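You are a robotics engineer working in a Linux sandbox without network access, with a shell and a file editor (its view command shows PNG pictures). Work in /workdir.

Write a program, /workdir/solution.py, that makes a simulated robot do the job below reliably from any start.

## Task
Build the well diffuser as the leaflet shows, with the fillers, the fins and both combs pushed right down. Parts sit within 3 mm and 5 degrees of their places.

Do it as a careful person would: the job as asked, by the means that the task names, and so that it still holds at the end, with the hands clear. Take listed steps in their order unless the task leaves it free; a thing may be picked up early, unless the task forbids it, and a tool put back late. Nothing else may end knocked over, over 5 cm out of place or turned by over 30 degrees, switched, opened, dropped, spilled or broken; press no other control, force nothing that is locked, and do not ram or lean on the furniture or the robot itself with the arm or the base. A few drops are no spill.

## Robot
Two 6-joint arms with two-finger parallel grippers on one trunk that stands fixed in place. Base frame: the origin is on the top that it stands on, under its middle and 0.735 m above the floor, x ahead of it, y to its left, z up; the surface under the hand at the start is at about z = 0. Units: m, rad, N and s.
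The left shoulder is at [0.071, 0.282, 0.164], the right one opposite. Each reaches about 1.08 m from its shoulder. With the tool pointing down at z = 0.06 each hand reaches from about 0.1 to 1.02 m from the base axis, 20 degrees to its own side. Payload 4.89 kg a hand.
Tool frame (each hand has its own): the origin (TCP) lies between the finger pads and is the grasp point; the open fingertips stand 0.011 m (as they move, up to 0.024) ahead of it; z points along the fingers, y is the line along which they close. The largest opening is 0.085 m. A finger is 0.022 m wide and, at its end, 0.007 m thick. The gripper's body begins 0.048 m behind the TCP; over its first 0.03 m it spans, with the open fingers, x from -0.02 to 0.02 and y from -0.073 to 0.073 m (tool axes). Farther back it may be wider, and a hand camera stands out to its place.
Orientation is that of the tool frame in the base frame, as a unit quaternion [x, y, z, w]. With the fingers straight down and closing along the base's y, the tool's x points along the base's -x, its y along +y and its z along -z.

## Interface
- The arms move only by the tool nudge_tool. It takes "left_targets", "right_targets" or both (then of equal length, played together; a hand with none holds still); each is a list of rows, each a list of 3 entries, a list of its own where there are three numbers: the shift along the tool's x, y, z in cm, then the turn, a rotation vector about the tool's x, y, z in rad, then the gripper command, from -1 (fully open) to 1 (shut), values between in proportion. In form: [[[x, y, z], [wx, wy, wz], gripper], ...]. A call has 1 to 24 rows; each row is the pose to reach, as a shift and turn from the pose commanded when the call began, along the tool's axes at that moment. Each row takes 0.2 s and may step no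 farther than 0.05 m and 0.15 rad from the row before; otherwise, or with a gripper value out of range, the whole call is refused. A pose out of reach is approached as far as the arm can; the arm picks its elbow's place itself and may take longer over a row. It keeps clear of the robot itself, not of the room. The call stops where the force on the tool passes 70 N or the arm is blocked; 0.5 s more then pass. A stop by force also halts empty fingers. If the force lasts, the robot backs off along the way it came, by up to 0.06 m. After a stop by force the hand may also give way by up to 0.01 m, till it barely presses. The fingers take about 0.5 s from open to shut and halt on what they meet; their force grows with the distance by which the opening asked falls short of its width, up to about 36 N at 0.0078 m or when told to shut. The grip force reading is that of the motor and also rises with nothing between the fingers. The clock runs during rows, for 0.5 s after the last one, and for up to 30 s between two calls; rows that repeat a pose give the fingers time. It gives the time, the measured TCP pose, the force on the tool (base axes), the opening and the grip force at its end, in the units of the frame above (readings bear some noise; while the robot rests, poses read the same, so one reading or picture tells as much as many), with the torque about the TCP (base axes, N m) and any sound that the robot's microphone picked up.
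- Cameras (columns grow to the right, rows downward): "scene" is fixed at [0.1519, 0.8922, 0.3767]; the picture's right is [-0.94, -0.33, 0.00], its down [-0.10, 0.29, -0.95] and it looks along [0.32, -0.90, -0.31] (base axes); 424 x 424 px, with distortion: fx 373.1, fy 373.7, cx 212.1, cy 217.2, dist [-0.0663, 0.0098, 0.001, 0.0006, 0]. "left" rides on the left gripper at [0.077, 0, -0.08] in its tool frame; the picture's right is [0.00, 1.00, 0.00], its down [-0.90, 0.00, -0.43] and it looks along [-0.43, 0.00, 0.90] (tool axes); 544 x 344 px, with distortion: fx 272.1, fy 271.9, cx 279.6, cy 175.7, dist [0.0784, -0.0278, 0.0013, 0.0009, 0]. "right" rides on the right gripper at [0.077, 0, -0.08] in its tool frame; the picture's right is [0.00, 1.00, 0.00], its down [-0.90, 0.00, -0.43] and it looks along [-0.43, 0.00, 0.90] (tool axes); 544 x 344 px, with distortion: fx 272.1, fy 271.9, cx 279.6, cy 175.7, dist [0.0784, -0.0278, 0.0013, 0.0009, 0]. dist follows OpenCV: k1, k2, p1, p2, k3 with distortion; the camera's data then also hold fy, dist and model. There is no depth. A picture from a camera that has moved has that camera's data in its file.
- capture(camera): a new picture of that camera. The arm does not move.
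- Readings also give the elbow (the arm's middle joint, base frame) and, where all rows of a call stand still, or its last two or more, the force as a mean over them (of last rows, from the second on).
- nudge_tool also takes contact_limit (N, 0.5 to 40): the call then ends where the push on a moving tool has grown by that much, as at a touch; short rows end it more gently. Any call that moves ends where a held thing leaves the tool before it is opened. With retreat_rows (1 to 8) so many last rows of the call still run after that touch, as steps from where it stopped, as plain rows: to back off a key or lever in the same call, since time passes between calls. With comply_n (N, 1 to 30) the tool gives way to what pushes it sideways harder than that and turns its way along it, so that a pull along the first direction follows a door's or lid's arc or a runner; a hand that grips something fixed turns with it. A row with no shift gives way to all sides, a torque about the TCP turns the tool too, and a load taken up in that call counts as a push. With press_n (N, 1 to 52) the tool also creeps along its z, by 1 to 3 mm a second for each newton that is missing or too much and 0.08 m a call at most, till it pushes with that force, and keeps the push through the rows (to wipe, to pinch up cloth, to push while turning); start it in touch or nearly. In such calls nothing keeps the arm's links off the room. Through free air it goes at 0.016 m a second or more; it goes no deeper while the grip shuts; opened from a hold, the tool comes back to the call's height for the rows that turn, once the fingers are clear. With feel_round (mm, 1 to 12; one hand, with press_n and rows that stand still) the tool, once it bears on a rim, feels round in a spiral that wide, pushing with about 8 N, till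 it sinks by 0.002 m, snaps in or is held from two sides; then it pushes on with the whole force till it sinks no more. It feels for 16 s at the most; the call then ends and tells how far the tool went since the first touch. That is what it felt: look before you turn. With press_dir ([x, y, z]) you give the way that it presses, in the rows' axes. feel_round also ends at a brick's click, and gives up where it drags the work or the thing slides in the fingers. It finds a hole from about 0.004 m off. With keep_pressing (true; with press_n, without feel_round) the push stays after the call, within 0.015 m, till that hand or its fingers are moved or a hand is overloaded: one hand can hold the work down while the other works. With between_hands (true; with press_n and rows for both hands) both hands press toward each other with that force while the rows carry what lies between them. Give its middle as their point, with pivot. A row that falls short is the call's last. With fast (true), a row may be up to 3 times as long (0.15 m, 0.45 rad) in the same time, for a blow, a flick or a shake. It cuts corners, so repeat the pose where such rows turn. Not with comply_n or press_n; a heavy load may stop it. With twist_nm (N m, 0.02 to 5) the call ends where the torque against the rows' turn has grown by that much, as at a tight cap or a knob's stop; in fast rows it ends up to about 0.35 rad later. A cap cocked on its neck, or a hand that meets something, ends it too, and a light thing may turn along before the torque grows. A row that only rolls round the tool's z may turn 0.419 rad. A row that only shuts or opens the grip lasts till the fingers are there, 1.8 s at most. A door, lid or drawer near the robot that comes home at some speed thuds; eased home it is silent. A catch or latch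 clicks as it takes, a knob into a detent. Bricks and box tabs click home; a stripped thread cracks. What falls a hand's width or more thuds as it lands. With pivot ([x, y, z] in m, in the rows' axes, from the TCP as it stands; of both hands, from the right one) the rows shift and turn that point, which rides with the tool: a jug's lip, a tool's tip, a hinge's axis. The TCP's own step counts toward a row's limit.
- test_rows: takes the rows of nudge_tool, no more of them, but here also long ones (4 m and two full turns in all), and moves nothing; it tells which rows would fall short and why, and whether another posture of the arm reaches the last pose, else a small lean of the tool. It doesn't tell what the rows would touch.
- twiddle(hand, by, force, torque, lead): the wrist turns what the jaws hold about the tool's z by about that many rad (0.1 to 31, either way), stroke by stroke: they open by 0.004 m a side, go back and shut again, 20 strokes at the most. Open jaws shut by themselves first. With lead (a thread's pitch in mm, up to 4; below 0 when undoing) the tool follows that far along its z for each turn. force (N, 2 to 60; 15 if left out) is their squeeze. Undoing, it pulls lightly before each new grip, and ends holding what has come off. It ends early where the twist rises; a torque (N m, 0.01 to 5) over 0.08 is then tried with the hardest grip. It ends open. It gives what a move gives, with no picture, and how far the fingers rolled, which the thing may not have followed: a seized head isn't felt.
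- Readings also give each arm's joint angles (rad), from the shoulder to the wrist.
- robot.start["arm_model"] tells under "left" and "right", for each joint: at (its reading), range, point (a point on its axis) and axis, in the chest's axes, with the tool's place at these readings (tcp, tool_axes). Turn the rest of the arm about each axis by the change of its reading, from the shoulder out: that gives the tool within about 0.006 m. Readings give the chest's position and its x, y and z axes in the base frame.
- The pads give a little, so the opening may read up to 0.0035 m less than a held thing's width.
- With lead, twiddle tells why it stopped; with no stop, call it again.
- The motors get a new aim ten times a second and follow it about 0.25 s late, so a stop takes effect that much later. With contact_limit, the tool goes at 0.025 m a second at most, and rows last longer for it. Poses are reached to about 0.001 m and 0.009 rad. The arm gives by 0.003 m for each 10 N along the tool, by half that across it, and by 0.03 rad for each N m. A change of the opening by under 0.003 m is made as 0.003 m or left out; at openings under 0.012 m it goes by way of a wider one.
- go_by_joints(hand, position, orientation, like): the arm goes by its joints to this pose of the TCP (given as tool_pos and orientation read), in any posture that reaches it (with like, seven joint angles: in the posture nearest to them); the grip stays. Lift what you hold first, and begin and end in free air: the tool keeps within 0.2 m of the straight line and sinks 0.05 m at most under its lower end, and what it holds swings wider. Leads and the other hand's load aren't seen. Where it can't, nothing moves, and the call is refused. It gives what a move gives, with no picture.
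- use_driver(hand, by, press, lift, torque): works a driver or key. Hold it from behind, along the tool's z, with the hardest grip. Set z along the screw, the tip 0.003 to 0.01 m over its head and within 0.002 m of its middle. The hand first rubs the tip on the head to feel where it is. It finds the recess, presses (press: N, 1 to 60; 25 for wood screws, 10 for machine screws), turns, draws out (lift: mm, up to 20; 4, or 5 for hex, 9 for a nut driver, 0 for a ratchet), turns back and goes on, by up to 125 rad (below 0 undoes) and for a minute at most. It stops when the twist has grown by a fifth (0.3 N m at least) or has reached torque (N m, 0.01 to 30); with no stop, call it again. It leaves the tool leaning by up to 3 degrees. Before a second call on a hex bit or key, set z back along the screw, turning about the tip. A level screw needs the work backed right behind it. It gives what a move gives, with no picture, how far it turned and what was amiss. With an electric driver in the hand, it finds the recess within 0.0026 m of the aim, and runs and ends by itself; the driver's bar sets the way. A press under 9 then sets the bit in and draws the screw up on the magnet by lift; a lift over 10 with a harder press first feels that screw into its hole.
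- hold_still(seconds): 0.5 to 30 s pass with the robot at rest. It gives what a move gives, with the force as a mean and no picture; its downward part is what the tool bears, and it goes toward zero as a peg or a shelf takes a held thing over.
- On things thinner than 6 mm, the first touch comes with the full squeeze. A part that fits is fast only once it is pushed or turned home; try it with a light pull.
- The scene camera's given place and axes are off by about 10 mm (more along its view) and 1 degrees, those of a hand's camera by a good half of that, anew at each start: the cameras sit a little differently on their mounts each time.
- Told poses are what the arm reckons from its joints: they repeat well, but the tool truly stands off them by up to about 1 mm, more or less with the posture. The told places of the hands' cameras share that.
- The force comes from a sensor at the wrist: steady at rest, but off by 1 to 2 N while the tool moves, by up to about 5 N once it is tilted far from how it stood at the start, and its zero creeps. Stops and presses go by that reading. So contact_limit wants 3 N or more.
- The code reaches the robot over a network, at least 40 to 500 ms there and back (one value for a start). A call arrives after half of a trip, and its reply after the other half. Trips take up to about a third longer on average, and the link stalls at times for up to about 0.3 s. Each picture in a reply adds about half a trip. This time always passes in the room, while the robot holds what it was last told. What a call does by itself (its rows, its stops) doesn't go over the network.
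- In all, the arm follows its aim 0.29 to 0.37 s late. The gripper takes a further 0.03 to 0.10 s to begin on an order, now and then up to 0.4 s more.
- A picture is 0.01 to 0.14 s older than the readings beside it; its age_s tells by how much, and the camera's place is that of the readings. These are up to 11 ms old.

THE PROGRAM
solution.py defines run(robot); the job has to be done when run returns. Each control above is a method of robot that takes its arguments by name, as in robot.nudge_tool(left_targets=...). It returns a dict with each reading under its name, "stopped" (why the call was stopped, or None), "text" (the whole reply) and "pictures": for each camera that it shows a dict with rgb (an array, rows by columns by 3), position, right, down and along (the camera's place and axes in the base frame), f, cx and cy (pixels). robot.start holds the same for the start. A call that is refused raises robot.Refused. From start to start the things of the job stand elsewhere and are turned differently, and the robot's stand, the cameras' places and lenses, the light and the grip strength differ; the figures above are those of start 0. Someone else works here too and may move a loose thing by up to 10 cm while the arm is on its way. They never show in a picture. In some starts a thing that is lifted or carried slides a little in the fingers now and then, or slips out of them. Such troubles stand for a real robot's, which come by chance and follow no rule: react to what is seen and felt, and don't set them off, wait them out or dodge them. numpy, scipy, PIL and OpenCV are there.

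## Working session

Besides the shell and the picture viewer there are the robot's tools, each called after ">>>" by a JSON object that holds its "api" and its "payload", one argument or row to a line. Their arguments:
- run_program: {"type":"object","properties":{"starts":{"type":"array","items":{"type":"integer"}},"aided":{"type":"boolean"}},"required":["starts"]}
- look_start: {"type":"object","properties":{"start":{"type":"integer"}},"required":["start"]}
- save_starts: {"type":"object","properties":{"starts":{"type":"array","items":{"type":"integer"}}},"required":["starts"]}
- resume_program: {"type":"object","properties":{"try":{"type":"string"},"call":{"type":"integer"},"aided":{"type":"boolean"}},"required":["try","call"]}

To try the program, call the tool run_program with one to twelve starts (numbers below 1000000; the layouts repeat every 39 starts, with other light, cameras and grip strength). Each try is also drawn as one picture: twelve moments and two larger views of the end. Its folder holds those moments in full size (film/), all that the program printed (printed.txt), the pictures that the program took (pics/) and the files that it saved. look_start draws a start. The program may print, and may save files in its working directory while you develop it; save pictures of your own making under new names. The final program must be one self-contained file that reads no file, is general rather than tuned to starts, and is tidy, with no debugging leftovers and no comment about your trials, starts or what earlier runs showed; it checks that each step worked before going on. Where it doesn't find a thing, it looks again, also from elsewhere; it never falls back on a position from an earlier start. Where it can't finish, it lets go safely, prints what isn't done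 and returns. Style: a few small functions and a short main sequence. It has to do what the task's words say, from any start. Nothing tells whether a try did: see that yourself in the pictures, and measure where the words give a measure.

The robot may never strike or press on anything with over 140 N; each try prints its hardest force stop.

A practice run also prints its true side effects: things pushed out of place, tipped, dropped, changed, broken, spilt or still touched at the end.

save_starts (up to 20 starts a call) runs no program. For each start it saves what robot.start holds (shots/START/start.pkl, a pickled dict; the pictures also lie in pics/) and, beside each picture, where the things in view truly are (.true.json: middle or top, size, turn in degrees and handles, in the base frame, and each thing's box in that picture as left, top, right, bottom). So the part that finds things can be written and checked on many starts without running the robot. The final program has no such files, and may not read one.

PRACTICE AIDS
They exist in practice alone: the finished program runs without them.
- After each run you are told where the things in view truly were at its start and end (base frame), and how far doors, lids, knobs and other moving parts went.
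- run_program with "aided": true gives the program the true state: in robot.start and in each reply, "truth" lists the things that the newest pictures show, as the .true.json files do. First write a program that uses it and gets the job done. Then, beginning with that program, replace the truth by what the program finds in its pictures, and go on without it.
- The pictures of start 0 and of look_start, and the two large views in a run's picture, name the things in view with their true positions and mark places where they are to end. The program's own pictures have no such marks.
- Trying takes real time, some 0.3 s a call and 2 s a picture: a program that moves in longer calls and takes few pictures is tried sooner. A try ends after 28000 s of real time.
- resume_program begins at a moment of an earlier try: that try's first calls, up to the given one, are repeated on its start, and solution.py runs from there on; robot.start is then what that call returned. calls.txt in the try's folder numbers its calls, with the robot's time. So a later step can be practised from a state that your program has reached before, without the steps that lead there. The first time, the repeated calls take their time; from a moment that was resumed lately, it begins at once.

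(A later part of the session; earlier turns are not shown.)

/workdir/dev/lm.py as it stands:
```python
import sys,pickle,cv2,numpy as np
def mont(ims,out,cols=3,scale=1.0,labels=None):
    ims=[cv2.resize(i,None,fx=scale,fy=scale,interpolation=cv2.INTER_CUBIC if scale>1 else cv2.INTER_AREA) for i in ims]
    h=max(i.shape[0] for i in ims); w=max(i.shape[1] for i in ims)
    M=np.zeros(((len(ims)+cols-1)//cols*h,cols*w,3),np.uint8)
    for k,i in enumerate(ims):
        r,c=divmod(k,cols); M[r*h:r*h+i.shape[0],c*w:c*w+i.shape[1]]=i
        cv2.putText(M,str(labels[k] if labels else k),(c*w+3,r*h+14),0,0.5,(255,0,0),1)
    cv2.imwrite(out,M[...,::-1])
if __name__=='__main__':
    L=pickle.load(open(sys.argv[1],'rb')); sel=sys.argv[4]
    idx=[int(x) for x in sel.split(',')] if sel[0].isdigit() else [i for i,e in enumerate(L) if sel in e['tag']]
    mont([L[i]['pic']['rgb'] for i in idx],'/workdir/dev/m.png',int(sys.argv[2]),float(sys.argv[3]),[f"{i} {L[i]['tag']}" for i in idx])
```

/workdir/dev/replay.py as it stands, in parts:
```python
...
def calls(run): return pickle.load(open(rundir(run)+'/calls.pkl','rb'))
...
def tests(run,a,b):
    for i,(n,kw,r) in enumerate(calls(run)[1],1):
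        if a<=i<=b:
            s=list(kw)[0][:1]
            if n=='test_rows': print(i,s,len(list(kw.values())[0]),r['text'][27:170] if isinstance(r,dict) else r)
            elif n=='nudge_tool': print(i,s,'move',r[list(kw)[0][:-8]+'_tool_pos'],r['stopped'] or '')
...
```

```bash
cd /workdir; cat src/f_job.py
```

```text
# ---------------------------------------------------------------- taking a part

LOOK_BACK = 0.09
FLIP = flat(0, 0, 0, np.pi)


def approach_opening(part):
    return part.size[1] + 0.01


def grips(bench, part, home, leans):
    """Tool poses in the part's frame that leave the hand room at both ends of the carry, the plainest first."""
    height, opening = part.size[2], approach_opening(part)
    usual = {"fin": -0.016, "comb": -0.068}.get(part.kind, 0.0)
    offsets = (usual, 0.0, -usual) if part.kind == "comb" else (usual, usual + 0.03, usual - 0.03)
    for lean in leans:
        for offset in offsets:
            tips = [height / 2 - depth + 0.011 * abs(np.sin(lean)) for depth in (min(0.02, height - 0.008), 0.0135, 0.0105)]
            deep_first = [hand_down((offset, 0, tip), 0, lean) @ shift(z=-FINGERTIP) for tip in tips]
            fitting = [grip for grip in deep_first if bench.hand_room(bench.board @ home @ grip, opening) > 0.001]
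            free = [[turn @ grip for grip in fitting if bench.hand_room(part.place @ turn @ grip, opening, part) > 0.002]
                    for turn in (np.eye(4), FLIP)]
            yield [some[0] for some in free if some]


def hover_over(bench, part, target):
    """The part's pose just above everything on the board."""
    clear = max(box.height for box in bench.assembly() + dowels(bench.board))
    return raised(target, clear + 0.11 * part.size[0] - (target[2, 3] - part.size[2] / 2))


def twist(arm, T):
    return abs(wrap(yaw_of(T) - arm.heading(T)))


def choose_grip(bench, arm, part, home, leans):
    """A grip with which this arm can both take the part and put it in its place."""
    for either_way in grips(bench, part, home, leans):
        for grip in sorted(either_way, key=lambda grip: twist(arm, part.place @ grip)):
            take = part.place @ grip
            if not bench.way_to(arm, backed_off(take, LOOK_BACK), beyond=[take, raised(take, 0.025)], without=part):
                continue
            for side in sorted((home, home @ FLIP), key=lambda side: twist(arm, bench.board @ side @ grip)):
                target = bench.board @ side
                if bench.way_to(arm, hover_over(bench, part, target) @ grip, beyond=[target @ grip]):
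                    return grip, side
    return None


def plan(bench, part, home):
    """The arm and the grip for a part: upright if that can be done, else leaning."""
    arms = sorted(bench.arms, key=lambda arm: max(np.linalg.norm(arm.base - T[:2, 3]) for T in (part.place, bench.board))
                  + np.linalg.norm(arm.base - part.place[:2, 3]))
    for arm, leans, turn in [(arms[0], (0, 0.25, 0.5), 1.3), (arms[1], (0, 0.25), 1.3), (arms[0], (0.75, -0.25), 1.3),
                             (arms[1], (0, 0.25, 0.5, -0.25), 2.4)]:
        if np.linalg.norm(arm.base - part.place[:2, 3]) < 1 and bench.calibrate(arm):
            bench.take_over(arm, turn)
            choice = choose_grip(bench, arm, part, home, leans)
            if choice:
                return arm, *choice
    raise Stuck(f"the {part.kind} is out of reach")


def squared(held):
    """A part's pose in the hand once the fingers have centred it."""
    place = pose((held.place[0, 3], 0, held.place[2, 3]), (0, np.arctan2(held.place[0, 2], held.place[2, 2]), 0))
    return Part(held.kind, place @ FLIP if held.place[1, 1] < 0 else place)


def let_go(arm, part):
    arm.fingers(approach_opening(part))
    arm.move(backed_off(arm.aim, LOOK_BACK), pace=0.015)


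def take(bench, arm, part, grip):
    """Look at the part from above, grip it and lift it; gives its pose in the hand, or None."""
    arm.opening = approach_opening(part)
    if not bench.travel(arm, backed_off(part.place @ grip, LOOK_BACK)) or not bench.sight_part(arm.look(), part):
        return None
    goal = part.place @ grip
    arm.settle(backed_off(goal, 0.03))
    if not arm.move(goal, pace=0.004, contact_limit=7) or not arm.grip(part.size[1]):
        let_go(arm, part)
        return None
    held = squared(part.moved(inv(arm.tool)))
    bench.loose.remove(part)
    arm.move(raised(arm.aim, 0.025), pace=0.012)
    return held


# ---------------------------------------------------------------- putting it in

def carry(bench, arm, held, spot):
    """Bring a part over a spot on the board; gives the picture that shows it is there."""
    for _ in range(4):
        board = bench.board
        hover = hover_over(bench, held, board @ spot) @ inv(held.place) @ shift(-0.008 * (not held.thin))
        if np.linalg.norm((arm.tool - hover)[:2, 3]) < 0.05 and np.linalg.norm(turn_of(inv(arm.tool) @ hover)) < 0.1:
            arm.move(raised(arm.aim, hover[2, 3] - arm.aim[2, 3]), hover, pace=0.01)
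        elif not bench.travel(arm, hover, load=held):
            raise Stuck(f"the {held.kind} cannot be carried to the board")
        view = arm.look()
        seen = bench.sight_board(view, [held.moved(view.tool)])
        if not seen:
            arm.move(raised(hover, 0.16))
            seen = bench.sight_board(arm.look(), [held.moved(arm.tool)])
            arm.move(hover)
        if seen and apart(held, board @ spot, bench.board @ spot) < 0.003:
            truth(arm, held)  #D
            return view
    raise Stuck("the board does not stay in sight")


def filler_beside(bench, side):
    """Which way from a fin's place its neighbouring filler lies, and the height of that filler's top."""
    filler = min((part for part in bench.fitted if not part.thin), key=lambda part: abs(part.place[0, 3] - side[0, 3]))
    return np.sign(apply(inv(side), filler.place[:3, 3])[1]), filler.height


def resting_place(bench, held, side):
    """A flat spot near a thin part's place: a filler's top for a fin, the board's margin for a comb."""
    if held.kind == "fin":
        way, top = filler_beside(bench, side)
        return side @ shift(0, 0.01 * way, top - GROOVE_FLOOR)
    end = np.sign(apply(inv(held.place), CAMERA_MOUNT[:3, 3])[0])
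    return side @ shift(end * PITCH, -0.0195 * np.sign(inv(side)[1, 3]))


def gauge(bench, arm, held, side):
    """Carry a part to the board and learn how it sits in the hand by now.

    A thin part is first pressed on a flat spot, which sets it straight and tells how low it hangs."""
    if not held.thin:
        return fit_held(carry(bench, arm, held, side), held)
    spot = resting_place(bench, held, side)
    carry(bench, arm, held, spot)
    goal = bench.board @ spot @ inv(held.place)
    arm.move(raised(goal, arm.aim[2, 3] - goal[2, 3]), raised(goal, -0.003), pace=0.004, contact_limit=6)
    arm.push(12)
    note("  rested", (arm.tool - goal)[:3, 3] * 1e3, turn_of(inv(goal) @ arm.tool) * 1e3, arm.force)  #D
    if abs((arm.tool - goal)[2, 3]) > 0.012:
        return None
    view = arm.look()
    held = squared(Part(held.kind, inv(view.tool) @ bench.board @ spot))
    bench.sight_board(view, [held.moved(view.tool)])
    truth(arm, held)  #D
    return fit_held(view, held)


def feed_fin(bench, arm, held, side):
    """Lower a fin past its filler, one corner first; slide that corner to the groove's end and level the fin."""
    def at(along, aside, height, tilt=0.04):
        corner = shift(held.size[0] / 2, 0, -held.size[2] / 2)
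        return bench.board @ side @ shift(along, aside, height - GROOVE_FLOOR) @ corner @ pose(turn=(0, tilt, 0)) @ inv(held.place @ corner)

    way, top = filler_beside(bench, side)
    away = -0.002 * way
    sway = [at(-0.003, 0.0012 * (-1) ** k, BOARD_TOP - 0.001 * k) for k in range(4)]
    arm.settle(at(-0.003, away, top + 0.004), [raised(arm.aim, 0.006)])
    return (arm.move(at(-0.003, away, top - 0.009), at(-0.003, 0, top - 0.009), at(-0.003, 0, 0.019), pace=0.003, contact_limit=10)
            and arm.move(*sway, at(-0.003, 0, 0.015), pace=0.0009, contact_limit=12)
            and arm.move(at(0.0015, 0, 0.015), at(0.0015, 0, 0.015, 0), at(0.001, 0, 0.012, 0), pace=0.0012, contact_limit=12))


def insert(bench, arm, held, side):
    """Lower a held part into its place and push it home; False if it stays too high."""
    goal = bench.board @ side @ inv(held.place)
    if held.kind == "fin":
        fed = feed_fin(bench, arm, held, side)
        note("  fed", fed, "left %.1f" % ((arm.tool - goal)[2, 3] * 1e3))  #D
        if not fed:
            return False
    elif held.kind == "comb":
        arm.settle(raised(goal, 0.069), [raised(arm.aim, 0.072)])
    else:
        arm.settle(raised(goal, 0.019))
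    arm.move(goal, pace=0.002, contact_limit=7)
    note("  lowered", arm.stopped is not None, "off", (arm.tool - goal)[:3, 3] * 1e3, arm.force)  #D
    if (arm.tool - goal)[2, 3] > 0.004 and held.kind != "fin":
        arm.push(10, feel_round=4)
        note("  felt", arm.stopped, "off", (arm.tool - goal)[:3, 3] * 1e3, arm.force)  #D
    if (arm.tool - goal)[2, 3] < 0.004:
        arm.push(11)
        note("  pushed", arm.stopped, "off", (arm.tool - goal)[:3, 3] * 1e3, arm.force)  #D
    return (arm.tool - goal)[2, 3] < 0.0025


def put(bench, arm, held, side):
    """Carry a part to its place, push it home and let go."""
    for _ in range(4):
        gauged = gauge(bench, arm, held, side)
        held = gauged or held
        if gauged and insert(bench, arm, held, side):
            return let_go(arm, held)
    raise Stuck(f"a {held.kind} does not go in")


def sits(bench, view, kind, side):
    """Whether a picture shows a part's wood all along the top of its place."""
    leans(view)  #D
    bench.sight_board(view, [Part(kind, bench.board @ side)])
    part = Part(kind, bench.board @ side)
    lines = [[(x * part.size[0], y, part.size[2] / 2) for x in np.linspace(-0.36, 0.36, 40)] for y in np.linspace(-0.002, 0.002, 5)]
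    found = sample(evidence(view, part.wood), view.project(apply(part.place, lines)), 0.5)
    note("check", np.sum(found > 0.5, 1), np.sum(found < 0.5, 1))  #D
    return any(np.sum(line > 0.5) > 1.5 * np.sum(line < 0.5) + 4 for line in found)


def press_comb(bench, arm, side):
    """Press on both ends of a comb with the fingertips; whether it is right down."""
    arm.opening, heights = 0, []
    for x in (-3 * PITCH, 3 * PITCH):
        tip = apply(bench.board @ side, (x, 0, KINDS["comb"][0][2] / 2))
        goal = hand_down(tip + (0, 0, FINGERTIP), yaw_of(arm.aim))
        if bench.travel(arm, raised(goal, 0.015), 0.13):
            arm.move(goal, pace=0.003, contact_limit=8)
            arm.push(15)
            heights.append((arm.tool - goal)[2, 3])
            arm.move(raised(arm.aim, 0.02))
    note("comb ends", np.array(heights) * 1e3)  #D
    return all(height < 0.0025 for height in heights)


def install(bench, kind, home):
    """Bring a part of this kind to its place, starting anew after a mishap."""
    for _ in range(5):
        if not any(part.kind == kind for part in bench.loose):
            bench.search(kind)
        parts = [part for part in bench.loose if part.kind == kind]
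        part = min((parts[0], parts[-1]), key=lambda part: np.linalg.norm((part.place - bench.board)[:2, 3]))
        arm, grip, side = plan(bench, part, home)
        note("==", kind, arm.side, "at", part.place[:2, 3], "grip", grip[:3, 3], grip[0, 2])  #D
        try:
            held = take(bench, arm, part, grip)
            if held is None:
                bench.search(kind, part.place[:3, 3])
                continue
            put(bench, arm, held, side)
            if sits(bench, arm.look(), kind, side) and (kind != "comb" or press_comb(bench, arm, side)):
                bench.fitted.append(Part(kind, home))
                return
        except Dropped:
            note("DROPPED", kind, arm.tool[:3, 3])  #D
        at = arm.tool[:3, 3] * (1, 1, 0) + (0, 0, 0.03)
        list(bench.views_round(arm, at))
        if kind in ROWS: raise Stuck("dropped or not seen")
        bench.search(kind, at)
    raise Stuck(f"a {kind} could not be put in")


def run(robot):
    bench = Bench(robot)
    try:
        bench.survey()
        for kind, home in LEAFLET:
            install(bench, kind, home)
        for arm in bench.arms:
            bench.park(arm)
    except Stuck as why:
        print("Not finished:", why)
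```

```bash
cd /workdir; cat src/b_vision.py
```

```text
# ---------------------------------------------------------------- shapes

CORNERS = np.array([[x, y, z] for x in (-0.5, 0.5) for y in (-0.5, 0.5) for z in (-0.5, 0.5)])


class Box:
    """A block of some size whose middle has some pose."""

    def __init__(self, size, place):
        self.size, self.place = np.array(size, float), place

    def moved(self, T):
        return Box(self.size, T @ self.place)

    def corners(self):
        return apply(self.place, CORNERS * self.size)

    @property
    def height(self):
        return self.corners()[:, 2].max()

    def hides(self, eye, points):
        """Which of the points it covers from the eye."""
        back = inv(self.place)
        eye = apply(back, eye)
        rays = apply(back, points) - eye + 1e-12
        ends = (-self.size / 2 - eye) / rays, (self.size / 2 - eye) / rays
        enter, leave = np.minimum(*ends).max(1), np.maximum(*ends).min(1)
        return (enter < leave) & (enter < 1) & (leave > 0)

    def distance(self, points):
        outside = np.abs(apply(inv(self.place), points)) - self.size / 2
        return np.linalg.norm(np.maximum(outside, 0), axis=-1)

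    def edges(self, eye):
        """Its edges that face the eye."""
        eye = apply(inv(self.place), eye)
        found = []
        for axis in range(3):
            for side in CORNERS[CORNERS[:, axis] < 0] * 2:
                if any(side[k] * eye[k] > self.size[k] / 2 for k in range(3) if k != axis):
                    start = side * self.size / 2
                    found.append(edge(*apply(self.place, [start, start + np.eye(3)[axis] * self.size])))
        return np.vstack(found)


def apart(box, A, B):
    """How far a box's corners lie apart between two poses."""
    return np.linalg.norm(apply(A, CORNERS * box.size) - apply(B, CORNERS * box.size), axis=1).max()


def edge(start, end, brighter=(0, 0, 0), spacing=0.004):
    """Samples of a straight edge: rows of point, direction and, if known, its brighter side."""
    start, end = np.array(start), np.array(end)
    length = np.linalg.norm(end - start)
    n = max(int(length / spacing), 2)
    inset = min(0.002 / length, 0.4)
    points = start + np.linspace(inset, 1 - inset, n)[:, None] * (end - start)
    return np.hstack([points, np.tile((end - start) / length, (n, 1)), np.tile(brighter, (n, 1))])


def finger_boxes(opening):
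    boxes = []
    for side in (-1, 1):
        boxes.append(Box((0.024, 0.016, 0.075), shift(0, side * (opening / 2 + 0.0075), -0.0125)))
        boxes.append(Box((0.036, 0.024, 0.07), shift(0, side * (opening / 2 + 0.014), -0.047)))
        boxes.append(Box((0.04, 0.04, 0.05), shift(0, side * 0.045, -0.06)))
    return boxes


# ---------------------------------------------------------------- pictures

class View:
    """A picture from a hand's camera, in linear light and balanced on the bench top."""

    def __init__(self, picture, mount, opening):
        told = np.eye(4)
        told[:3] = np.column_stack([picture[key] for key in ("right", "down", "along", "position")])
        self.tool = told @ inv(CAMERA_MOUNT)
        self.mount = mount
        self.lens = np.array([[picture["f"], 0, picture["cx"]], [0, picture["fy"], picture["cy"]], [0, 0, 1]])
        self.distortion = np.array(picture["dist"], float)
        self.fingers = [box.moved(self.tool) for box in finger_boxes(opening)]
        light = (picture["rgb"].astype(np.float32) / 255) ** GAMMA + 1e-3
        red, green, blue = cv2.split(np.log(cv2.blur(light, (3, 3))))
        tint = np.dstack([red - green, blue - green, green])
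        self.white = bench_tint(tint)
        self.warm, self.cool, self.bright = cv2.split(tint - self.white)
        self.light = cv2.GaussianBlur(light / np.exp(self.white[2] + (*self.white[:1], 0, self.white[1])), (0, 0), 0.6)
        self.light = self.light.astype(np.float32)

    @property
    def camera(self):
        return self.tool @ self.mount

    @property
    def eye(self):
        return self.camera[:3, 3]

    def project(self, points):
        seen = apply(inv(self.camera), points)
        x, y = np.moveaxis(seen[..., :2] / np.maximum(seen[..., 2:], 1e-3), -1, 0)
        k1, k2, p1, p2, k3 = self.distortion
        r = np.minimum(x * x + y * y, 2.0)
        gain = 1 + r * (k1 + r * (k2 + r * k3))
        gain = gain + 2 * p1 * np.clip(y, -2, 2) + 2 * p2 * np.clip(x, -2, 2)
        bent = np.stack([x * gain + p2 * r, y * gain + p1 * r], -1)
        return np.clip(bent * np.diag(self.lens)[:2] + self.lens[:2, 2], -1e4, 1e4)

    def ground(self, pixel, height):
        """Where a pixel's ray meets a level plane."""
        x, y = cv2.undistortPoints(np.array([[pixel]], float), self.lens, self.distortion)[0, 0]
        ray = self.camera[:3, :3] @ (x, y, 1)
        return self.eye + ray * (height - self.eye[2]) / min(ray[2], -1e-3)

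    def inside(self, pixels, margin=2):
        return np.all((pixels > margin) & (pixels < np.array(self.warm.shape[::-1]) - 1 - margin), -1)

    def covered(self, boxes):
        """Mask of the pixels that these boxes take up."""
        mask = np.zeros(self.warm.shape, np.uint8)
        for box in boxes:
            points = apply(box.place, LATTICE * box.size)
            points = points[apply(inv(self.camera), points)[:, 2] > 0.01]
            if len(points) > 2:
                cv2.fillConvexPoly(mask, cv2.convexHull(self.project(points).round().astype(np.int32)), 1)
        return mask > 0

    def wood(self, kind):
        """Mask of the pixels that have the colour of a kind of wood."""
        warm, cool, bright = self.warm, self.cool, self.bright
        rules = {
            "beech": lambda: (warm > 0.3) & (warm < 0.62) & (cool < -0.7 * warm) & (cool > -1.5 * warm) & (bright > -1.5),
            "yellow": lambda: (warm > 0.55) & (warm < 1.15) & (cool < -1.1) & (bright > -3),
            "red": lambda: (warm > 1.1) & (cool > -0.75 * warm),
            "walnut": lambda: (warm > 0.45) & (warm < 1.15) & (cool < -0.15) & (cool > -1.1 * warm) & (bright < -1.5),
            "walnut top": lambda: self.wood("walnut") & (bright > -3.1),
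            "ply": lambda: (warm > 0.1) & (warm < 0.55) & (cool < -0.18) & (cool < -1.25 * warm),
            "ply top": lambda: (warm > 0.1) & (warm < 0.36) & (cool < -0.16) & (bright > -1.1),
            "any": lambda: (warm > 0.1) & (cool < -0.16),
        }
        return rules[kind]()


LATTICE = np.stack(np.meshgrid(*[np.linspace(-0.5, 0.5, 5)] * 3), -1).reshape(-1, 3)
GAMMA = 2.2


def bench_tint(tint):
    """The commonest pale, nearly grey colour of a picture."""
    pale = tint[(np.abs(tint[..., 0]) < 0.3) & (np.abs(tint[..., 1] + 0.15) < 0.35) & (tint[..., 2] > -2.2)]
    return np.median(pale, 0) if len(pale) else np.zeros(3, np.float32)


def sample(image, pixels, outside=0.0):
    pixels = pixels.astype(np.float32)
    return cv2.remap(image, pixels[..., 0], pixels[..., 1], cv2.INTER_LINEAR, borderValue=(outside,) * 4)


def locate(view, evidence, boxes, near, reach, yaws, cell, rim=0.008):
    """Slide and turn the outline of upright boxes over a mask; gives the best match and its pose."""
    corners = [box.corners() for box in boxes]
    top = max(c[:, 2].max() for c in corners)
    eye = view.eye - (*near[:2], 0)
    outlines = []
    for yaw in yaws:
        turned = apply(flat(0, 0, 0, yaw), np.array(corners))
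        outlines.append(eye[:2] + (turned - eye)[..., :2] * (top - eye[2]) / (turned[..., 2:] - eye[2]))
    half, slack = int((np.abs(outlines).max() + rim) / cell) + 2, int(reach / cell)
    ticks = np.arange(-half - slack, half + slack + 1) * cell
    grid = np.dstack([*np.meshgrid(near[0] + ticks, near[1] + ticks), np.full((len(ticks),) * 2, top)])
    chart = sample(evidence, view.project(grid), 0.5)
    disc = cv2.getStructuringElement(cv2.MORPH_ELLIPSE, (2 * round(rim / cell) + 1,) * 2)
    best = -1.0, None
    for yaw, outline in zip(yaws, outlines):
        body = np.zeros((2 * half + 1,) * 2, np.uint8)
        for points in outline:
            cv2.fillConvexPoly(body, cv2.convexHull(((points / cell + half) * 16).astype(np.int32)), 1, shift=4)
        ring = cv2.dilate(body, disc) - body
        stencil = (body / body.sum() - 0.8 * ring / ring.sum()).astype(np.float32)
        _, score, _, (column, row) = cv2.minMaxLoc(cv2.matchTemplate(chart, stencil, cv2.TM_CCORR))
        if score > best[0]:
            best = score, flat(near[0] + (column - slack) * cell, near[1] + (row - slack) * cell, 0, yaw)
    return best


def match_edges(view, samples, place, others, reach):
    """For each visible edge sample, the edge found across it in the picture."""
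    points = apply(place, samples[:, :3])
    pixels = view.project(points)
    visible = view.inside(pixels, 3)
    for box in [*view.fingers, *others]:
        visible &= ~box.hides(view.eye, points)
    samples, points, pixels = samples[visible], points[visible], pixels[visible]
    if len(samples) == 0:
        return np.zeros((0, 3)), np.zeros((0, 2)), np.zeros((0, 2)), 0
    along, brighter = (view.project(points + 1e-3 * samples[:, k:k + 3] @ place[:3, :3].T) - pixels for k in (3, 6))
    along /= np.linalg.norm(along, axis=1, keepdims=True) + 1e-9
    across = along[:, ::-1] * (1, -1)
    sign = np.sign(np.sum(across * brighter, 1).round(6))[:, None]
    steps = np.arange(-reach - 1, reach + 1.1, 0.5)
    line = pixels[:, None] + steps[:, None] * across[:, None]
    profile = np.mean([sample(view.light, line + k * along[:, None]) for k in (-1, 0, 1)], 0)
    slope = (profile[:, 2:] - profile[:, :-2])
    level = profile.mean(1, keepdims=True)
    strength = np.linalg.norm(slope / (level + 0.3 * level.mean(2, keepdims=True)), axis=2)
    contrast = np.linalg.norm(slope / (profile[:, 2:] + profile[:, :-2] + 0.02), axis=2)
    contrast *= slope[..., 1] * sign >= 0
    peaks = (strength[:, 1:-1] >= strength[:, :-2]) & (strength[:, 1:-1] > strength[:, 2:])
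    merit = peaks * contrast[:, 1:-1] * np.exp(-0.5 * (steps[2:-2] / reach) ** 2)
    rows, k = np.arange(len(samples)), merit.argmax(1)
    before, at, after = (strength[rows, k + j] for j in range(3))
    offset = steps[k + 2] + 0.25 * (before - after) / np.minimum(before - 2 * at + after, -1e-9)
    found = pixels + offset[:, None] * across
    good = (merit[rows, k] > 0.04) & view.inside(found)
    return samples[good, :3], found[good], across[good], len(samples)


def align(views, edges, others, unpack, spread, reaches):
    """Adjust some parameters until a thing's edges lie on those in the pictures.

    unpack turns the parameters into the thing's pose, spread is how far each may plausibly go.
    Gives the pose, the share of edge samples that fit, and how well each parameter is fixed."""
    spread = np.array(spread)
    x = np.zeros(len(spread))

    def misfit(x):
        place = unpack(x * spread)
        return np.concatenate([np.sum((view.project(apply(place, points)) - found) * across, 1)
                               for view, (points, found, across, _) in zip(views, matches)] + [0.3 * x])

    for reach in reaches:
        place = unpack(x * spread)
        matches = [match_edges(view, edges(apply(inv(place), view.eye)), place, others(place), reach) for view in views]
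        fit = least_squares(misfit, x, loss="cauchy", f_scale=max(reach / 5, 0.4), diff_step=None, max_nfev=15)
        x = fit.x
    share = np.sum(np.abs(fit.fun[:-len(x)]) < 0.8) / max(sum(match[3] for match in matches), 20)
    return unpack(x * spread), share, spread * np.sqrt(np.diag(np.linalg.pinv(fit.jac.T @ fit.jac)))
```

```bash
cd /workdir; cat src/c_things.py; cat dev/trace.py dev/build.sh dev/replay.py
```

```text
# ---------------------------------------------------------------- the board

BOARD = Box((0.276, 0.152, 0.018), shift(z=0.009))
BOARD_TOP = 0.018
PITCH = 0.034
GROOVE_WIDTH, GROOVE_LENGTH, GROOVE_FLOOR = 0.0048, 0.131, 0.008
GROOVES = (np.arange(8) - 3.5) * PITCH
HALF_TURN = np.radians(np.arange(0, 180, 4.0))


def groove_edges(x):
    found = []
    for side in (-1, 1):
        wall, end = x + side * GROOVE_WIDTH / 2, side * GROOVE_LENGTH / 2
        found.append(edge((wall, -0.062, BOARD_TOP), (wall, 0.062, BOARD_TOP), (side, 0, 0), 0.008))
        found.append(edge((x - 0.002, end, BOARD_TOP), (x + 0.002, end, BOARD_TOP), (0, side, 0), 0.0013))
    return np.vstack(found)


def assembly_model(fitted):
    """The edges of the board with some parts in it as seen from an eye, and what may hide them when it lies at a pose."""
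    plates = [part for part in fitted if part.thin]
    grooves = [groove_edges(x) for x in GROOVES if not any(abs(part.place[0, 3] - x) < 0.001 for part in plates)]
    cores = [Box(part.size - 0.0005, part.place) for part in fitted] + dowels(np.eye(4))

    def edges(eye):
        found = [BOARD.edges(eye), *grooves]
        for part in plates:
            samples = part.edges(eye)
            found.append(samples[~part.in_notch(apply(inv(part.place), samples[:, :3]))])
        found = np.vstack(found)
        return found[found[:, 2] > BOARD_TOP - 1e-6]

    return edges, lambda place: [box.moved(place) for box in cores]


def dowels(board):
    return [Box((0.009, 0.009, 0.013), board @ shift(well * PITCH, y, 0.0255))
            for well in (-3, -1, 0, 1, 3) for y in (-0.03, 0.03)]


def blobs(view, mask, height, least):
    """Middle and radius, on a level plane, of the patches of a mask that are big enough."""
    labels, _ = ndimage.label(mask)
    for k, window in enumerate(ndimage.find_objects(labels)):
        if np.sum(labels[window] == k + 1) > 30:
            rows, columns = window
            ends = np.array([view.ground((c, r), height) for c in (columns.start, columns.stop) for r in (rows.start, rows.stop)])
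            radius = np.linalg.norm(ends - ends.mean(0), axis=1).max()
            if least < radius < 0.5:
                yield ends.mean(0), radius


def evidence(view, kind, hidden=()):
    return np.where(view.covered([*view.fingers, *hidden]), 0.5, view.wood(kind)).astype(np.float32)


def calibrate(views, board, fitted):
    """Where the camera really sits on the hand, and the board, from several views of the board."""
    mount = views[-1].mount

    def unpack(x):
        for view in views:
            view.mount = mount @ pose(x[3:6], x[6:])
        return board @ flat(x[0], x[1], 0, x[2])

    spread = [0.02, 0.02, 0.05] + [0.005, 0.005, 0.03] + [0.005] * 3
    return align(views, *assembly_model(fitted), unpack, spread, (10, 7, 4, 2, 2))


def fit_board(view, guess, fitted, hidden, spread, reaches):
    """The best fit of the board's edges from a guess, or from a little beside it; gives the share that fits and the pose."""
    edges, cores = assembly_model(fitted)
    fits = []
    for x, y in ((0, 0), (-0.004, 0), (0.004, 0), (0, -0.003), (0, 0.003)):
        place, share, _ = align([view], edges, lambda place: [*cores(place), *hidden],
                                lambda change: guess @ shift(x, y) @ pose(change[:3], change[3:]), spread, reaches)
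        fits.append((share, place))
        if share > 0.78:
            break
    return max(fits, key=lambda fit: fit[0])


# ---------------------------------------------------------------- the parts

KINDS = {  # size (long side first, then the gripped one), wood, height of the middle as laid out
    "low filler": ((0.1, 0.029, 0.024), "yellow", 0.012),
    "middling filler": ((0.1, 0.029, 0.036), "red", 0.018),
    "high filler": ((0.1, 0.029, 0.048), "walnut", 0.024),
    "fin": ((0.13, 0.004, 0.074), "ply", 0.045),
    "comb": ((0.266, 0.006, 0.064), "walnut", 0.040),
}
ROWS = {"fin": (8, 0.028, (0.08, 0.23, 0.026)), "comb": (2, 0.036, (0.16, 0.064, 0.026))}  # count, spacing, stand


class Part(Box):
    def __init__(self, kind, place, held=False):
        super().__init__(KINDS[kind][0], place)
        self.kind, self.wood, self.thin, self.held = kind, KINDS[kind][1], kind in ROWS, held

    def moved(self, T):
        return Part(self.kind, T @ self.place, self.held)

    def top(self):
        """Its upper face, as a box with no height."""
        return Box((*self.size[:2], 0), self.place @ shift(z=self.size[2] / 2))

    def in_notch(self, points):
        """Which of some points, given in its own frame, lie where the wood is cut away."""
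        x, z = points[..., 0], points[..., 2]
        if self.kind == "fin":
            return (np.abs(np.abs(x) - 0.054) < 0.0045) & (z > 0.005)
        if self.kind == "comb":
            return (np.abs(x % PITCH - PITCH / 2) < 0.0035) & (z < 0)
        return np.zeros(x.shape, bool)

    def own_edges(self, eye):
        """Edge samples in its own frame; of a thin part only those round the top."""
        if not self.thin:
            return Box(self.size, np.eye(4)).edges(eye)
        x, y, z = self.size / 2
        runs = [(-0.048, 0.048), (-x, -0.0594), (0.0594, x)] if self.kind == "fin" else [(-x, x)]
        sides = [edge((a, s * y, z), (b, s * y, z), spacing=0.003) for a, b in runs for s in (-1, 1)]
        return np.vstack(sides + [self.marks(eye)])

    def marks(self, eye):
        """The edges across a thin part's ends, which tell how it lies in its own plane."""
        x, y, z = self.size / 2
        found = []
        for s in (-1, 1):
            beyond = s * eye[0] - x
            across = [(x, z, 0)]  # how far out, how high, and whether it is brighter outside
            if self.kind == "fin":
                across += [(0.0594, z, 1), (0.0486, z, 0)] + [(x, -z, -1)] * int(self.held and beyond > 0.001)
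            else:
                across += [(x, -z, 1)] * int(beyond > 0.001)
            if s * eye[0] > 0 or (beyond > -0.23 and not self.held):
                found += [edge((s * out, -y, up), (s * out, y, up), (s * side, 0, 0), y / 3) for out, up, side in across]
        return np.vstack(found)


def fit_pose(view, edges, place, spread, others, reaches):
    """Refine a pose on one picture; spread gives the freedom along and about its own axes."""
    return align([view], edges, lambda _: others, lambda x: place @ pose(x[:3], x[3:]), spread, reaches)


LEVEL = (0.01, 0.01, 1e-6, 1e-6, 1e-6, 0.1)


def standing(kind, count):
    """One filler, or a row of fins or combs, as laid out about the origin."""
    spacing = ROWS[kind][1] if kind in ROWS else 0
    return [Part(kind, shift(0, (k - (count - 1) / 2) * spacing, KINDS[kind][2])) for k in range(count)]


def locate_parts(view, parts, near, reach, yaws, hidden):
    """Match a group of standing parts, given about the origin, to a picture near some place."""
    thin, wood = parts[0].thin, parts[0].wood
    mask = evidence(view, wood + " top" * thin, hidden)
    boxes = [part.top() for part in parts] if thin else parts
    score, place = locate(view, mask, boxes, near, reach, yaws, 0.002)
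    yaws = yaw_of(place) + np.radians(np.arange(-4, 4.1, 1))
    return locate(view, mask, boxes, place[:2, 3], 0.006, yaws, 0.001)


def sightings(view, kind, count, hidden):
    """Scored guesses at where a kind of part stands in a picture."""
    parts = standing(kind, count)
    mask = view.wood(parts[0].wood) & ~view.covered([*view.fingers, *hidden])
    mask = ndimage.binary_closing(ndimage.binary_opening(mask, iterations=2 - parts[0].thin), iterations=3)
    length = parts[0].size[0]
    for near, radius in blobs(view, mask, KINDS[kind][2], 0.25 * length):
        yield locate_parts(view, parts, near, max(radius - 0.4 * length, 0.03) + 0.03 * parts[0].thin, HALF_TURN, hidden)


def locate_one(view, part, hidden):
    """Match one standing part to a picture, close to where it is thought to be."""
    alone = part.moved(inv(flat(*part.place[:2, 3], 0, yaw_of(part.place))))
    mask = evidence(view, part.wood + " top" * part.thin, hidden)
    yaws = yaw_of(part.place) + np.radians(np.arange(-6, 6.1, 0.5 if part.thin else 2))
    box, reach, rim = (alone.top(), 0.012, 0.005) if part.thin else (alone, 0.025, 0.008)
    score, place = locate(view, mask, [box], part.place[:2, 3], reach, yaws, 0.0008, rim)
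    return score, place @ alone.place


def best_shift(view, part, samples, alongs, ups=(0,), pitches=(0,), stiffness=2):
    """Of many shifts and turns of a part in its own plane, the one that puts these edges where the picture has some."""
    light = np.log(view.light + 0.04)
    light[view.covered(view.fingers)] = np.nan
    pixels = view.project(apply(part.place, samples[:, :3]))
    along, brighter = (view.project(apply(part.place, samples[:, :3] + 1e-3 * samples[:, k:k + 3])) - pixels for k in (3, 6))
    across = 1.2 * along[:, ::-1] * (1, -1) / np.linalg.norm(along, axis=1, keepdims=True)
    sign = np.sign(np.sum(across * brighter, 1).round(6))
    moves = np.array([(x, 0, z) for x in alongs for z in ups])
    best = -np.inf, part.place
    for pitch in pitches:
        turned = pose(turn=(0, pitch, 0))
        pixels = view.project(apply(part.place, apply(turned, samples[:, :3]) + moves[:, None]))
        step = np.nan_to_num(sample(light, pixels + across, np.nan) - sample(light, pixels - across, np.nan))
        contrast = (1 - 1 / (1 + np.linalg.norm(step, axis=2) / 0.4)) * np.where(sign == 0, 1, sign * np.sign(step[..., 1]))
        scores = contrast.mean(1) - np.abs(moves) @ (stiffness, 0, 5) - 0.3 * abs(pitch)
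        if scores.max() > best[0]:
            best = scores.max(), part.place @ shift(*moves[scores.argmax()]) @ turned
    return best[1]


def fit_part(view, part, spread, others, slide=0.012, stiffness=2):
    """Refine an upright part's pose on one picture."""
    place = part.place
    if part.thin:
        marks = part.marks(apply(inv(place), view.eye))
        place = best_shift(view, part, marks, np.arange(-slide, slide, 0.0002), stiffness=stiffness)
    return fit_pose(view, part.own_edges, place, spread, others, (3, 2, 2) if part.thin else (6, 4, 2, 2))


def fit_held(view, held):
    """The pose in the hand of a part that may have slid; a thin one shows only how it lies lengthwise."""
    part = Part(held.kind, view.tool @ held.place, True)
    if part.thin:
        place, share, _ = fit_part(view, part, (0.001, 0.0003, 1e-6, 1e-6, 1e-6, 1e-6), [], 0.006, 20)
    else:
        place = best_shift(view, part, part.own_edges(apply(inv(part.place), view.eye)), np.arange(-0.008, 0.008, 0.0006),
                           np.arange(-0.009, 0.003, 0.0006), np.arange(-0.15, 0.151, 0.01))
        place, share, _ = fit_pose(view, part.own_edges, place, (0.002, 0.0002, 0.002, 1e-6, 0.02, 1e-6), [], (2, 2, 2))
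    note("held", share, "change", (inv(part.place) @ place)[:3, 3] * 1e3, turn_of(inv(part.place) @ place)[1] * 1e3)  #D
    return Part(held.kind, inv(view.tool) @ place)


def home(kind, x=0.0, y=0.0):
    """A part's pose in the board's frame."""
    foot = GROOVE_FLOOR if kind == "fin" else BOARD_TOP
    return flat(x, y, foot + KINDS[kind][0][2] / 2, 0 if kind == "comb" else np.pi / 2)


LEAFLET = [(kind, home(kind, side * well * PITCH)) for kind, well in (("low filler", 3), ("middling filler", 1)) for side in (-1, 1)]
LEAFLET += [("high filler", home("high filler"))]
LEAFLET += [("fin", home("fin", x)) for x in GROOVES]
LEAFLET += [("comb", home("comb", y=side * 0.054)) for side in (-1, 1)]


import pickle as _pk, zlib as _z, traceback as _tb
_run = run
_CALLS = []; _NOTES = []; _ECHO = False
def note(*a):
    def f(x):
        if isinstance(x, np.ndarray): return np.array2string(x, precision=3 if np.abs(x).max() < 1.0 and x.size<4 else 1, suppress_small=True)
        if isinstance(x, (float, np.floating)): return '%.3g' % x
        return str(x)
    _NOTES.append(' '.join(['[%d]' % len(_CALLS), *map(f, a)]))
    if _ECHO: print(_NOTES[-1])
def truth(arm, held):
    T = [t for t in _CALLS[-1][2].get('truth', []) if held.kind.split()[-1] in t['name']]
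    if T:
        t = min(T, key=lambda t: np.linalg.norm(t['centre'] - arm.tool[:3, 3])); P = arm.tool @ held.place
        note('true in hand', apply(inv(P), t['centre']) * 1e3, 'tilt', t['tilt'])
def leans(arm):
    note('leans', [t['tilt'] for t in _CALLS[-1][2].get('truth', []) if t['name'] == 'plywood fin' and t['tilt']])
class _Proxy:
    def __init__(self, robot): self._r = robot; self.start = robot.start; self.Refused = robot.Refused
    def __getattr__(self, name):
        def call(**kw):
            try: r = getattr(self._r, name)(**kw)
            except self.Refused as e:
                _CALLS.append((name, kw, ('refused', str(e)))); note('REFUSED', name, str(e)[:150]); raise
            _CALLS.append((name, kw, r))
            t = r.get('text', '')
            for line in t.split('\n'):
                if any(w in line for w in ('sound', 'thud', 'click', 'left the', 'slipped', 'heard')): note('TEXT', line[:200])
            return r
        return call
def run(robot):
    try: _run(_Proxy(robot))
    except Exception: print(_tb.format_exc())
    finally: open('notes.txt', 'w').write('\n'.join(_NOTES) + '\n'); _pk.dump((robot.start, _CALLS), open('calls.pkl', 'wb'))
#!/bin/bash
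# build.sh [extra.py] : development build with notes and recording;  build.sh final : clean build
cd /workdir
if [ "$1" = final ]; then cat src/[a-z]_*.py | grep -v '#D$' > solution.py
else cat src/[a-z]_*.py $1 dev/trace.py > solution.py; fi
python3 -m py_compile solution.py && wc -l solution.py
"""replay(run, source=None): feed a run's recorded replies to the program; returns its namespace and bench"""
import pickle,glob,numpy as np,sys,os
from lm import mont
np.set_printoptions(precision=2,suppress=True,linewidth=200)
class End(BaseException): pass
def rundir(run): return sorted(glob.glob(f'/workdir/runs/*{run}'))[-1] if run else sorted(glob.glob('/workdir/runs/*'))[-1]
def calls(run): return pickle.load(open(rundir(run)+'/calls.pkl','rb'))
def source(): return ''.join(open(f).read() for f in sorted(glob.glob('/workdir/src/[a-z]_*.py')))
def replay(run,until=None,current=False,echo=False,patch=None):
    st,C=calls(run); ns={}
    src=source() if current else open(rundir(run)+'/solution.py').read().split('import pickle as _pk')[0]
    exec(compile(src,'sol','exec'),ns)
    class R:
        start=st; i=0
        class Refused(Exception): pass
        def __getattr__(s,name):
            def call(**kw):
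                if R.i>=(until or len(C)): raise End()
                n,k,r=C[R.i]; R.i+=1
                if n!=name: print('diverged at',R.i,n,name); raise End()
                if isinstance(r,tuple): raise R.Refused(r[1])
                return r
            return call
    ns['note']=(lambda *a:print(f'[{R.i}]',*a)) if echo else (lambda *a:None)
    ns['R']=R; ns['leans']=ns['truth']=lambda *a:None; ns['_CALLS']=[(0,0,{'text':''})]
    V=ns['View'].__init__
    def init(s,p,*a): V(s,p,*a); s.rgb=p['rgb']; s.call=R.i; ns['views'][R.i]=s
    ns['views']={}; ns['View'].__init__=init
    B=ns['Bench'].__init__
    def binit(s,*a): B(s,*a); ns['bench']=s
    ns['Bench'].__init__=binit
    if patch: patch(ns)
    try: ns['run'](R())
    except End as e:
        tb=sys.exc_info()[2]; ns['frames']={}
        while tb: ns['frames'][tb.tb_frame.f_code.co_name]=dict(tb.tb_frame.f_locals); tb=tb.tb_next
    return ns
def tests(run,a,b):
    for i,(n,kw,r) in enumerate(calls(run)[1],1):
        if a<=i<=b:
            s=list(kw)[0][:1]
            if n=='test_rows': print(i,s,len(list(kw.values())[0]),r['text'][27:170] if isinstance(r,dict) else r)
            elif n=='nudge_tool': print(i,s,'move',r[list(kw)[0][:-8]+'_tool_pos'],r['stopped'] or '')
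def pics(run,idx,cols=3,scale=1):
    C=calls(run)[1]; P=[(i,list(C[i-1][2]['pictures'].values())[0]['rgb']) for i in idx if C[i-1][0]=='capture']
    mont([p for _,p in P],'/workdir/dev/m.png',cols,scale,[i for i,_ in P])
```

```bash
cd /workdir/dev; cat > t20.py <<'E'
from replay import *
for s in (1,8,19,2):
    C=calls(f'028_start{s}')[1]; print('----',s,len(C)); tests(f'028_start{s}',len(C)-10,len(C))
E
python3 t20.py; tail -5 ../runs/028_start1/notes.txt
```

```text
---- 1 207
197 l move [0.2332, 0.3193, 0.1908] 
198 l 3 
199 l move [0.3179, 0.3128, 0.4526] 
200 l 4 
201 l move [0.2861, 0.254, 0.453] 
202 l 6 
203 l move [0.528, 0.6394, 0.436] 
204 l 3 
205 l move [0.5278, 0.6391, 0.436] 
206 l 3 
207 l move [0.5278, 0.6391, 0.436] 
---- 8 348
338 l 8 
339 l move [0.3688, 0.2497, 0.4524] 
340 l 4 
341 l move [0.3375, 0.1919, 0.4522] 
343 l 8 
344 l move [0.3226, 0.8665, 0.4346] 
345 l 3 
346 l move [0.3227, 0.8662, 0.4346] 
347 l 3 
348 l move [0.3227, 0.8663, 0.4346] 
---- 19 118
108 r move [0.4569, -0.6218, 0.1698] stopped in row 4 (right hand): the arm was blocked (hand on something outside); the commanded pose is now the measured one
109 r 6 
110 r move [0.4554, -0.6209, 0.1713] stopped in row 2 (right hand): the arm was blocked (hand on something outside); the commanded pose is now the measured one
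111 r 6 
112 r move [0.4531, -0.619, 0.1743] stopped in row 2 (right hand): the arm was blocked (hand on something outside); the commanded pose is now the measured one
113 r 5 
114 r move [0.4516, -0.6181, 0.1759] stopped in row 2 (right hand): the arm was blocked (hand on something outside); the commanded pose is now the measured one
115 r 5 
116 r move [0.4503, -0.6173, 0.1774] stopped in row 2 (right hand): the arm was blocked (hand on something outside); the commanded pose is now the measured one
117 r 6 : row 1, 2 (row 1: joint 3 at its end (1 is at the shoulder); short by 0.061 m and 0.0 rad; another posture of the arm reaches the last pose)
118 r 15 : row 1, 2 (row 1: joint 3 at its end (1 is at the shoulder); short by 0.061 m and 0.0 rad; another posture of the arm reaches the last pose)
---- 2 167
157 l 11 
158 l 7 
159 l 9 
160 l move [0.109, -0.2617, 0.1295] 
162 l move [0.1095, -0.2611, 0.0692] 
163 l move [0.1097, -0.2613, 0.0391] 
164 l move [0.1097, -0.2613, 0.0394] 
165 l move [0.1095, -0.2611, 0.0646] 
166 l 6  row 1 (row 1: the arm would meet the other arm; short by 0.027 m and 0.0 rad; another posture of the arm reaches the last pose)
167 l 12  row 1 (row 1: the arm would meet the other arm; short by 0.027 m and 0.0 rad; another posture of the arm reaches the last pose)
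[199] move ended None [-5.  -0.1 14.3]
[201] move ended None [-5.  -0.2 14.7]
[203] move ended None [-0.2 -0.5 16.4]
[205] move ended None [-0.5 -0.4 16.4]
[207] move ended None [-0.5 -0.4 16.4]
```

```bash
cd /workdir; tail -32 runs/028_start1/notes.txt; echo; tail -32 runs/028_start8/notes.txt; echo; tail -32 runs/028_start19/notes.txt
```

```text
[136] held 0.953 change [ 1.   0.4 -2.1] -1.44
[141]   lowered False off [ 0.29  -0.002 -0.683] [0.5 0.7 0.4]
[143]   push 10 -> [1.8 2.2 2.9] [-0.1 -0.1  0. ]
[143]   pushed None off [ 0.3 -0.  -2.2] [1.8 2.2 2.9]
[146] leans []
[146] board 0.956 outline 0 [0.113 0.036] 0.421
[146] check [40 40 40 40 40] [0 0 0 0 0]
[148] == high filler right at [ 0.46  -0.214] grip [-0.     0.     0.037] 1.22e-16
[151] part high filler 0.862 0.905 [0.3 0.2 5.4] [ 1.1 -0.5] 3.75
[155] gripped 0
[160] sighting high filler 0.686 0.741 [ 0.491 -0.133]
[162] == high filler right at [ 0.488 -0.134] grip [-0.     0.     0.037] 1.22e-16
[165] part high filler 0.864 0.842 [0.2 0.2 5.5] [ 0.218 -0.103] -12.5
[170] gripped 0.0283
[174] board 0.957 outline 0 [-0.135  0.185] -0.0279
[174] true in hand [ 0.969  0.042 -0.648] tilt 0
[174] held 0.812 change [ 1.   0.3 -1.6] -9.16
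[177]   lowered False off [0.607 0.117 0.528] [ 0.4  0.3 -0.5]
[179]   push 10 -> [-0.3 -0.2  3.2] [-0.2 -0.2  0. ]
[179]   pushed None off [ 0.   0.3 -1.2] [-0.3 -0.2  3.2]
[182] leans []
[182] board 0.888 outline 1 [-0.068  0.581] -0.071
[182] check [40 40 40 40 40] [0 0 0 0 0]
[187] == fin left at [0.249 0.313] grip [ 0.016 -0.     0.04 ] -1.22e-16
[190] part fin 0.731 0.935 [0.2 0.2 5.7] [ 0.13  -0.065] 3.49
[196] move ended None [-0.3 -0.  15.5]
[197] move ended None [-0.5  0.3 15.7]
[199] move ended None [-5.  -0.1 14.3]
[201] move ended None [-5.  -0.2 14.7]
[203] move ended None [-0.2 -0.5 16.4]
[205] move ended None [-0.5 -0.4 16.4]
[207] move ended None [-0.5 -0.4 16.4]

[78] gripped 0.0284
[82] board 0.995 outline 10 [ 0.069 -0.029] 1.02
[82] true in hand [ 0.225 -0.793  0.252] tilt 0
[82] held 0.933 change [-0.6 -0.1 -1.3] 3.55
[86]   lowered False off [0.658 0.979 0.029] [-0.4  0.1  0. ]
[88]   push 11 -> [0.7 0.4 1. ] [-0.8 -0.5  0. ]
[88]   pushed None off [-0.1  0.5 -1.5] [0.7 0.4 1. ]
[91] leans []
[91] board 0.991 outline 0 [-0.034  0.061] 0.517
[91] check [40 40 40 40 40] [0 0 0 0 0]
[93] == middling filler right at [ 0.407 -0.141] grip [-0.     0.     0.021] 1.22e-16
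[96] part middling filler 0.864 0.955 [0.3 0.1 5.6] [-1.6  0.6] -7.51
[100] gripped 0.0284
[104] board 0.978 outline 0 [-0.042 -0.029] -0.8
[104] true in hand [-0.603  0.798 -0.355] tilt 1
[104] held 0.918 change [ 0.8  0.  -2.2] 15.8
[106]   lowered False off [0.243 0.436 0.093] [ 0.4  0.4 -0.4]
[108]   push 10.4 -> [0.8 2.9 0.6] [-0.4 -0.7  0.2]
[108]   pushed None off [-0.3 -0.1 -2. ] [0.8 2.9 0.6]
[111] leans []
[111] board 0.976 outline 1 [0.413 0.58 ] -2.63
[111] check [40 40 40 40 40] [0 0 0 0 0]
[206] == middling filler left at [ 0.112 -0.287] grip [-0.03   0.     0.021] -1.22e-16
[210] part middling filler 0.873 0.989 [0.2 0.1 4.9] [-1.2  0.2] -1.91
[213] move ended None [-0.3  0.6 15.2]
[231] sighting middling filler 0.781 0.951 [ 0.113 -0.287]
[325] == middling filler left at [ 0.112 -0.287] grip [-0.03   0.     0.021] -1.22e-16
[328] move ended None [ 0.2  0.4 15. ]
[339] move ended None [-5.4  0.3 14. ]
[344] move ended None [ 0.5 -0.1 15.1]
[346] move ended None [ 0.2  0.1 15.1]
[348] move ended None [ 0.3  0.1 15.1]

[26] sighting high filler 0.533 0.513 [0.331 0.293]
[29] sighting middling filler 0.825 0.984 [ 0.333 -0.765]
[29] sighting high filler 0.662 0.867 [ 0.351 -0.824]
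[32] sighting comb 0.538 1 [ 0.108 -0.923]
[32] sighting middling filler 0.735 0.911 [ 0.072 -0.809]
[35] sighting fin 0.751 1 [ 0.246 -0.189]
[75] == low filler right at [ 0.087 -0.594] grip [0.016 0.    0.021] -0.682
[78] part low filler 0.841 0.94 [0.3 0.2 5. ] [-0.8 -1. ] -0.84
[82] gripped 0.0283
[86] board 0.949 outline 8 [0.13  0.246] 1.33
[86] true in hand [ 0.398 -0.024  0.426] tilt 0
[86] held 0.63 change [-7.3  0.1 -2.6] 26.5
[88]   lowered True off [-0.3 -0.6 11.4] [-1.5  1.6 -1.9]
[90]   push 4.3 -> [-1.9  2.3  4.9] [0.  0.1 0. ]
[90]   felt None off [-0.4 -0.1 10.8] [-1.9  2.3  4.9]
[92] board 0.941 outline 7 [-0.157 -0.118] -0.314
[92] true in hand [7.5 0.5 3.2] tilt 0
[92] held 0.571 change [ 2.8 -0.3  1.8] 21
[97]   lowered True off [ 0.2  0.2 13.2] [-0.9  1.7 -2.1]
[99]   push 0 -> [-2.8  2.2  1.9] [0. 0. 0.]
[99]   felt None off [-2.6  0.2 -1.6] [-2.8  2.2  1.9]
[101]   push 11 -> [-2.1  2.  -1.5] [0.  0.  0.1]
[101]   pushed None off [-2.5  0.2 -1.6] [-2.1  2.  -1.5]
[104] leans []
[104] board 0.923 outline 3 [ 0.973 -0.712] 2.85
[104] check [40 40 40 40 40] [0 0 0 0 0]
[106] == low filler right at [ 0.137 -0.697] grip [ 0.    -0.     0.019] -1.22e-16
[108] move ended stopped in row 4 (right hand): the arm was blocked (hand on something outside); the commanded pose is now the measured one [-0. -0.  0.]
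[110] move ended stopped in row 2 (right hand): the arm was blocked (hand on something outside); the commanded pose is now the measured one [0. 0. 0.]
[112] move ended stopped in row 2 (right hand): the arm was blocked (hand on something outside); the commanded pose is now the measured one [0. 0. 0.]
[114] move ended stopped in row 2 (right hand): the arm was blocked (hand on something outside); the commanded pose is now the measured one [0. 0. 0.]
[116] move ended stopped in row 2 (right hand): the arm was blocked (hand on something outside); the commanded pose is now the measured one [-0.  0. -0.]
```

```bash
cd /workdir/dev; cat > t20.py <<'E'
from replay import *
for s,a,b in ((1,191,196),(8,211,213),(19,103,108)):
    C=calls(f'028_start{s}')[1]; print('----',s,len(C))
    for i in range(a,b+1):
        n,kw,r=C[i-1]
        if n=='nudge_tool':
            k=list(kw)[0]; side=k[:-8]
            print(i,len(kw[k]),np.round(kw[k][-1][0],2),{x:kw[x] for x in kw if x!=k},r[side+'_tool_pos'],r[side+'_ft_force'],r['stopped'],'|',r['text'].split('time:')[0][:300])
E
python3 t20.py; ls ../runs/028_start19
```

```text
---- 1 207
191 7 [0.01 0.   6.  ] {} [0.2357, 0.3201, 0.1166] [-0.2, -0.9, 0.3] None | 
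192 1 [ 0.09 -0.09  0.09] {} [0.2348, 0.3192, 0.1156] [-0.4, -0.6, 0.5] None | 
193 1 [ 0.06 -0.03  0.  ] {} [0.2334, 0.3195, 0.1154] [0.1, -0.5, 0.4] None | 
194 1 [ 0. -0.  0.] {} [0.2335, 0.3195, 0.1155] [0.1, -0.4, 0.5] None | 
195 8 [0. 0. 3.] {'contact_limit': 7} [0.2334, 0.3196, 0.1005] [0.7, 0.0, 1.0] None | 
196 1 [0. 0. 0.] {} [0.2335, 0.3196, 0.1006] [0.7, 0.0, 1.0] None | 
---- 8 348
211 7 [-0.12 -0.03  6.  ] {} [0.1419, -0.2934, 0.0693] [0.0, 0.3, -0.5] None | 
212 8 [0. 0. 3.] {'contact_limit': 7} [0.1419, -0.2939, 0.0542] [0.0, 0.5, 0.2] None | 
213 1 [0. 0. 0.] {} [0.1419, -0.2939, 0.0543] [0.2, 0.3, 0.2] None | 
---- 19 118
103 7 [ 0.  0. -9.] {} [0.4188, -0.6242, 0.1204] [-1.8, 2.0, -2.5] None | 
108 15 [21.51 -7.15 18.09] {} [0.4569, -0.6218, 0.1698] [-2.3, 0.8, -2.4] stopped in row 4 (right hand): the arm was blocked (hand on something outside); the commanded pose is now the measured one | 
calls.pkl
calls.txt
film
film.png
notes.txt
pics
printed.txt
solution.py
```

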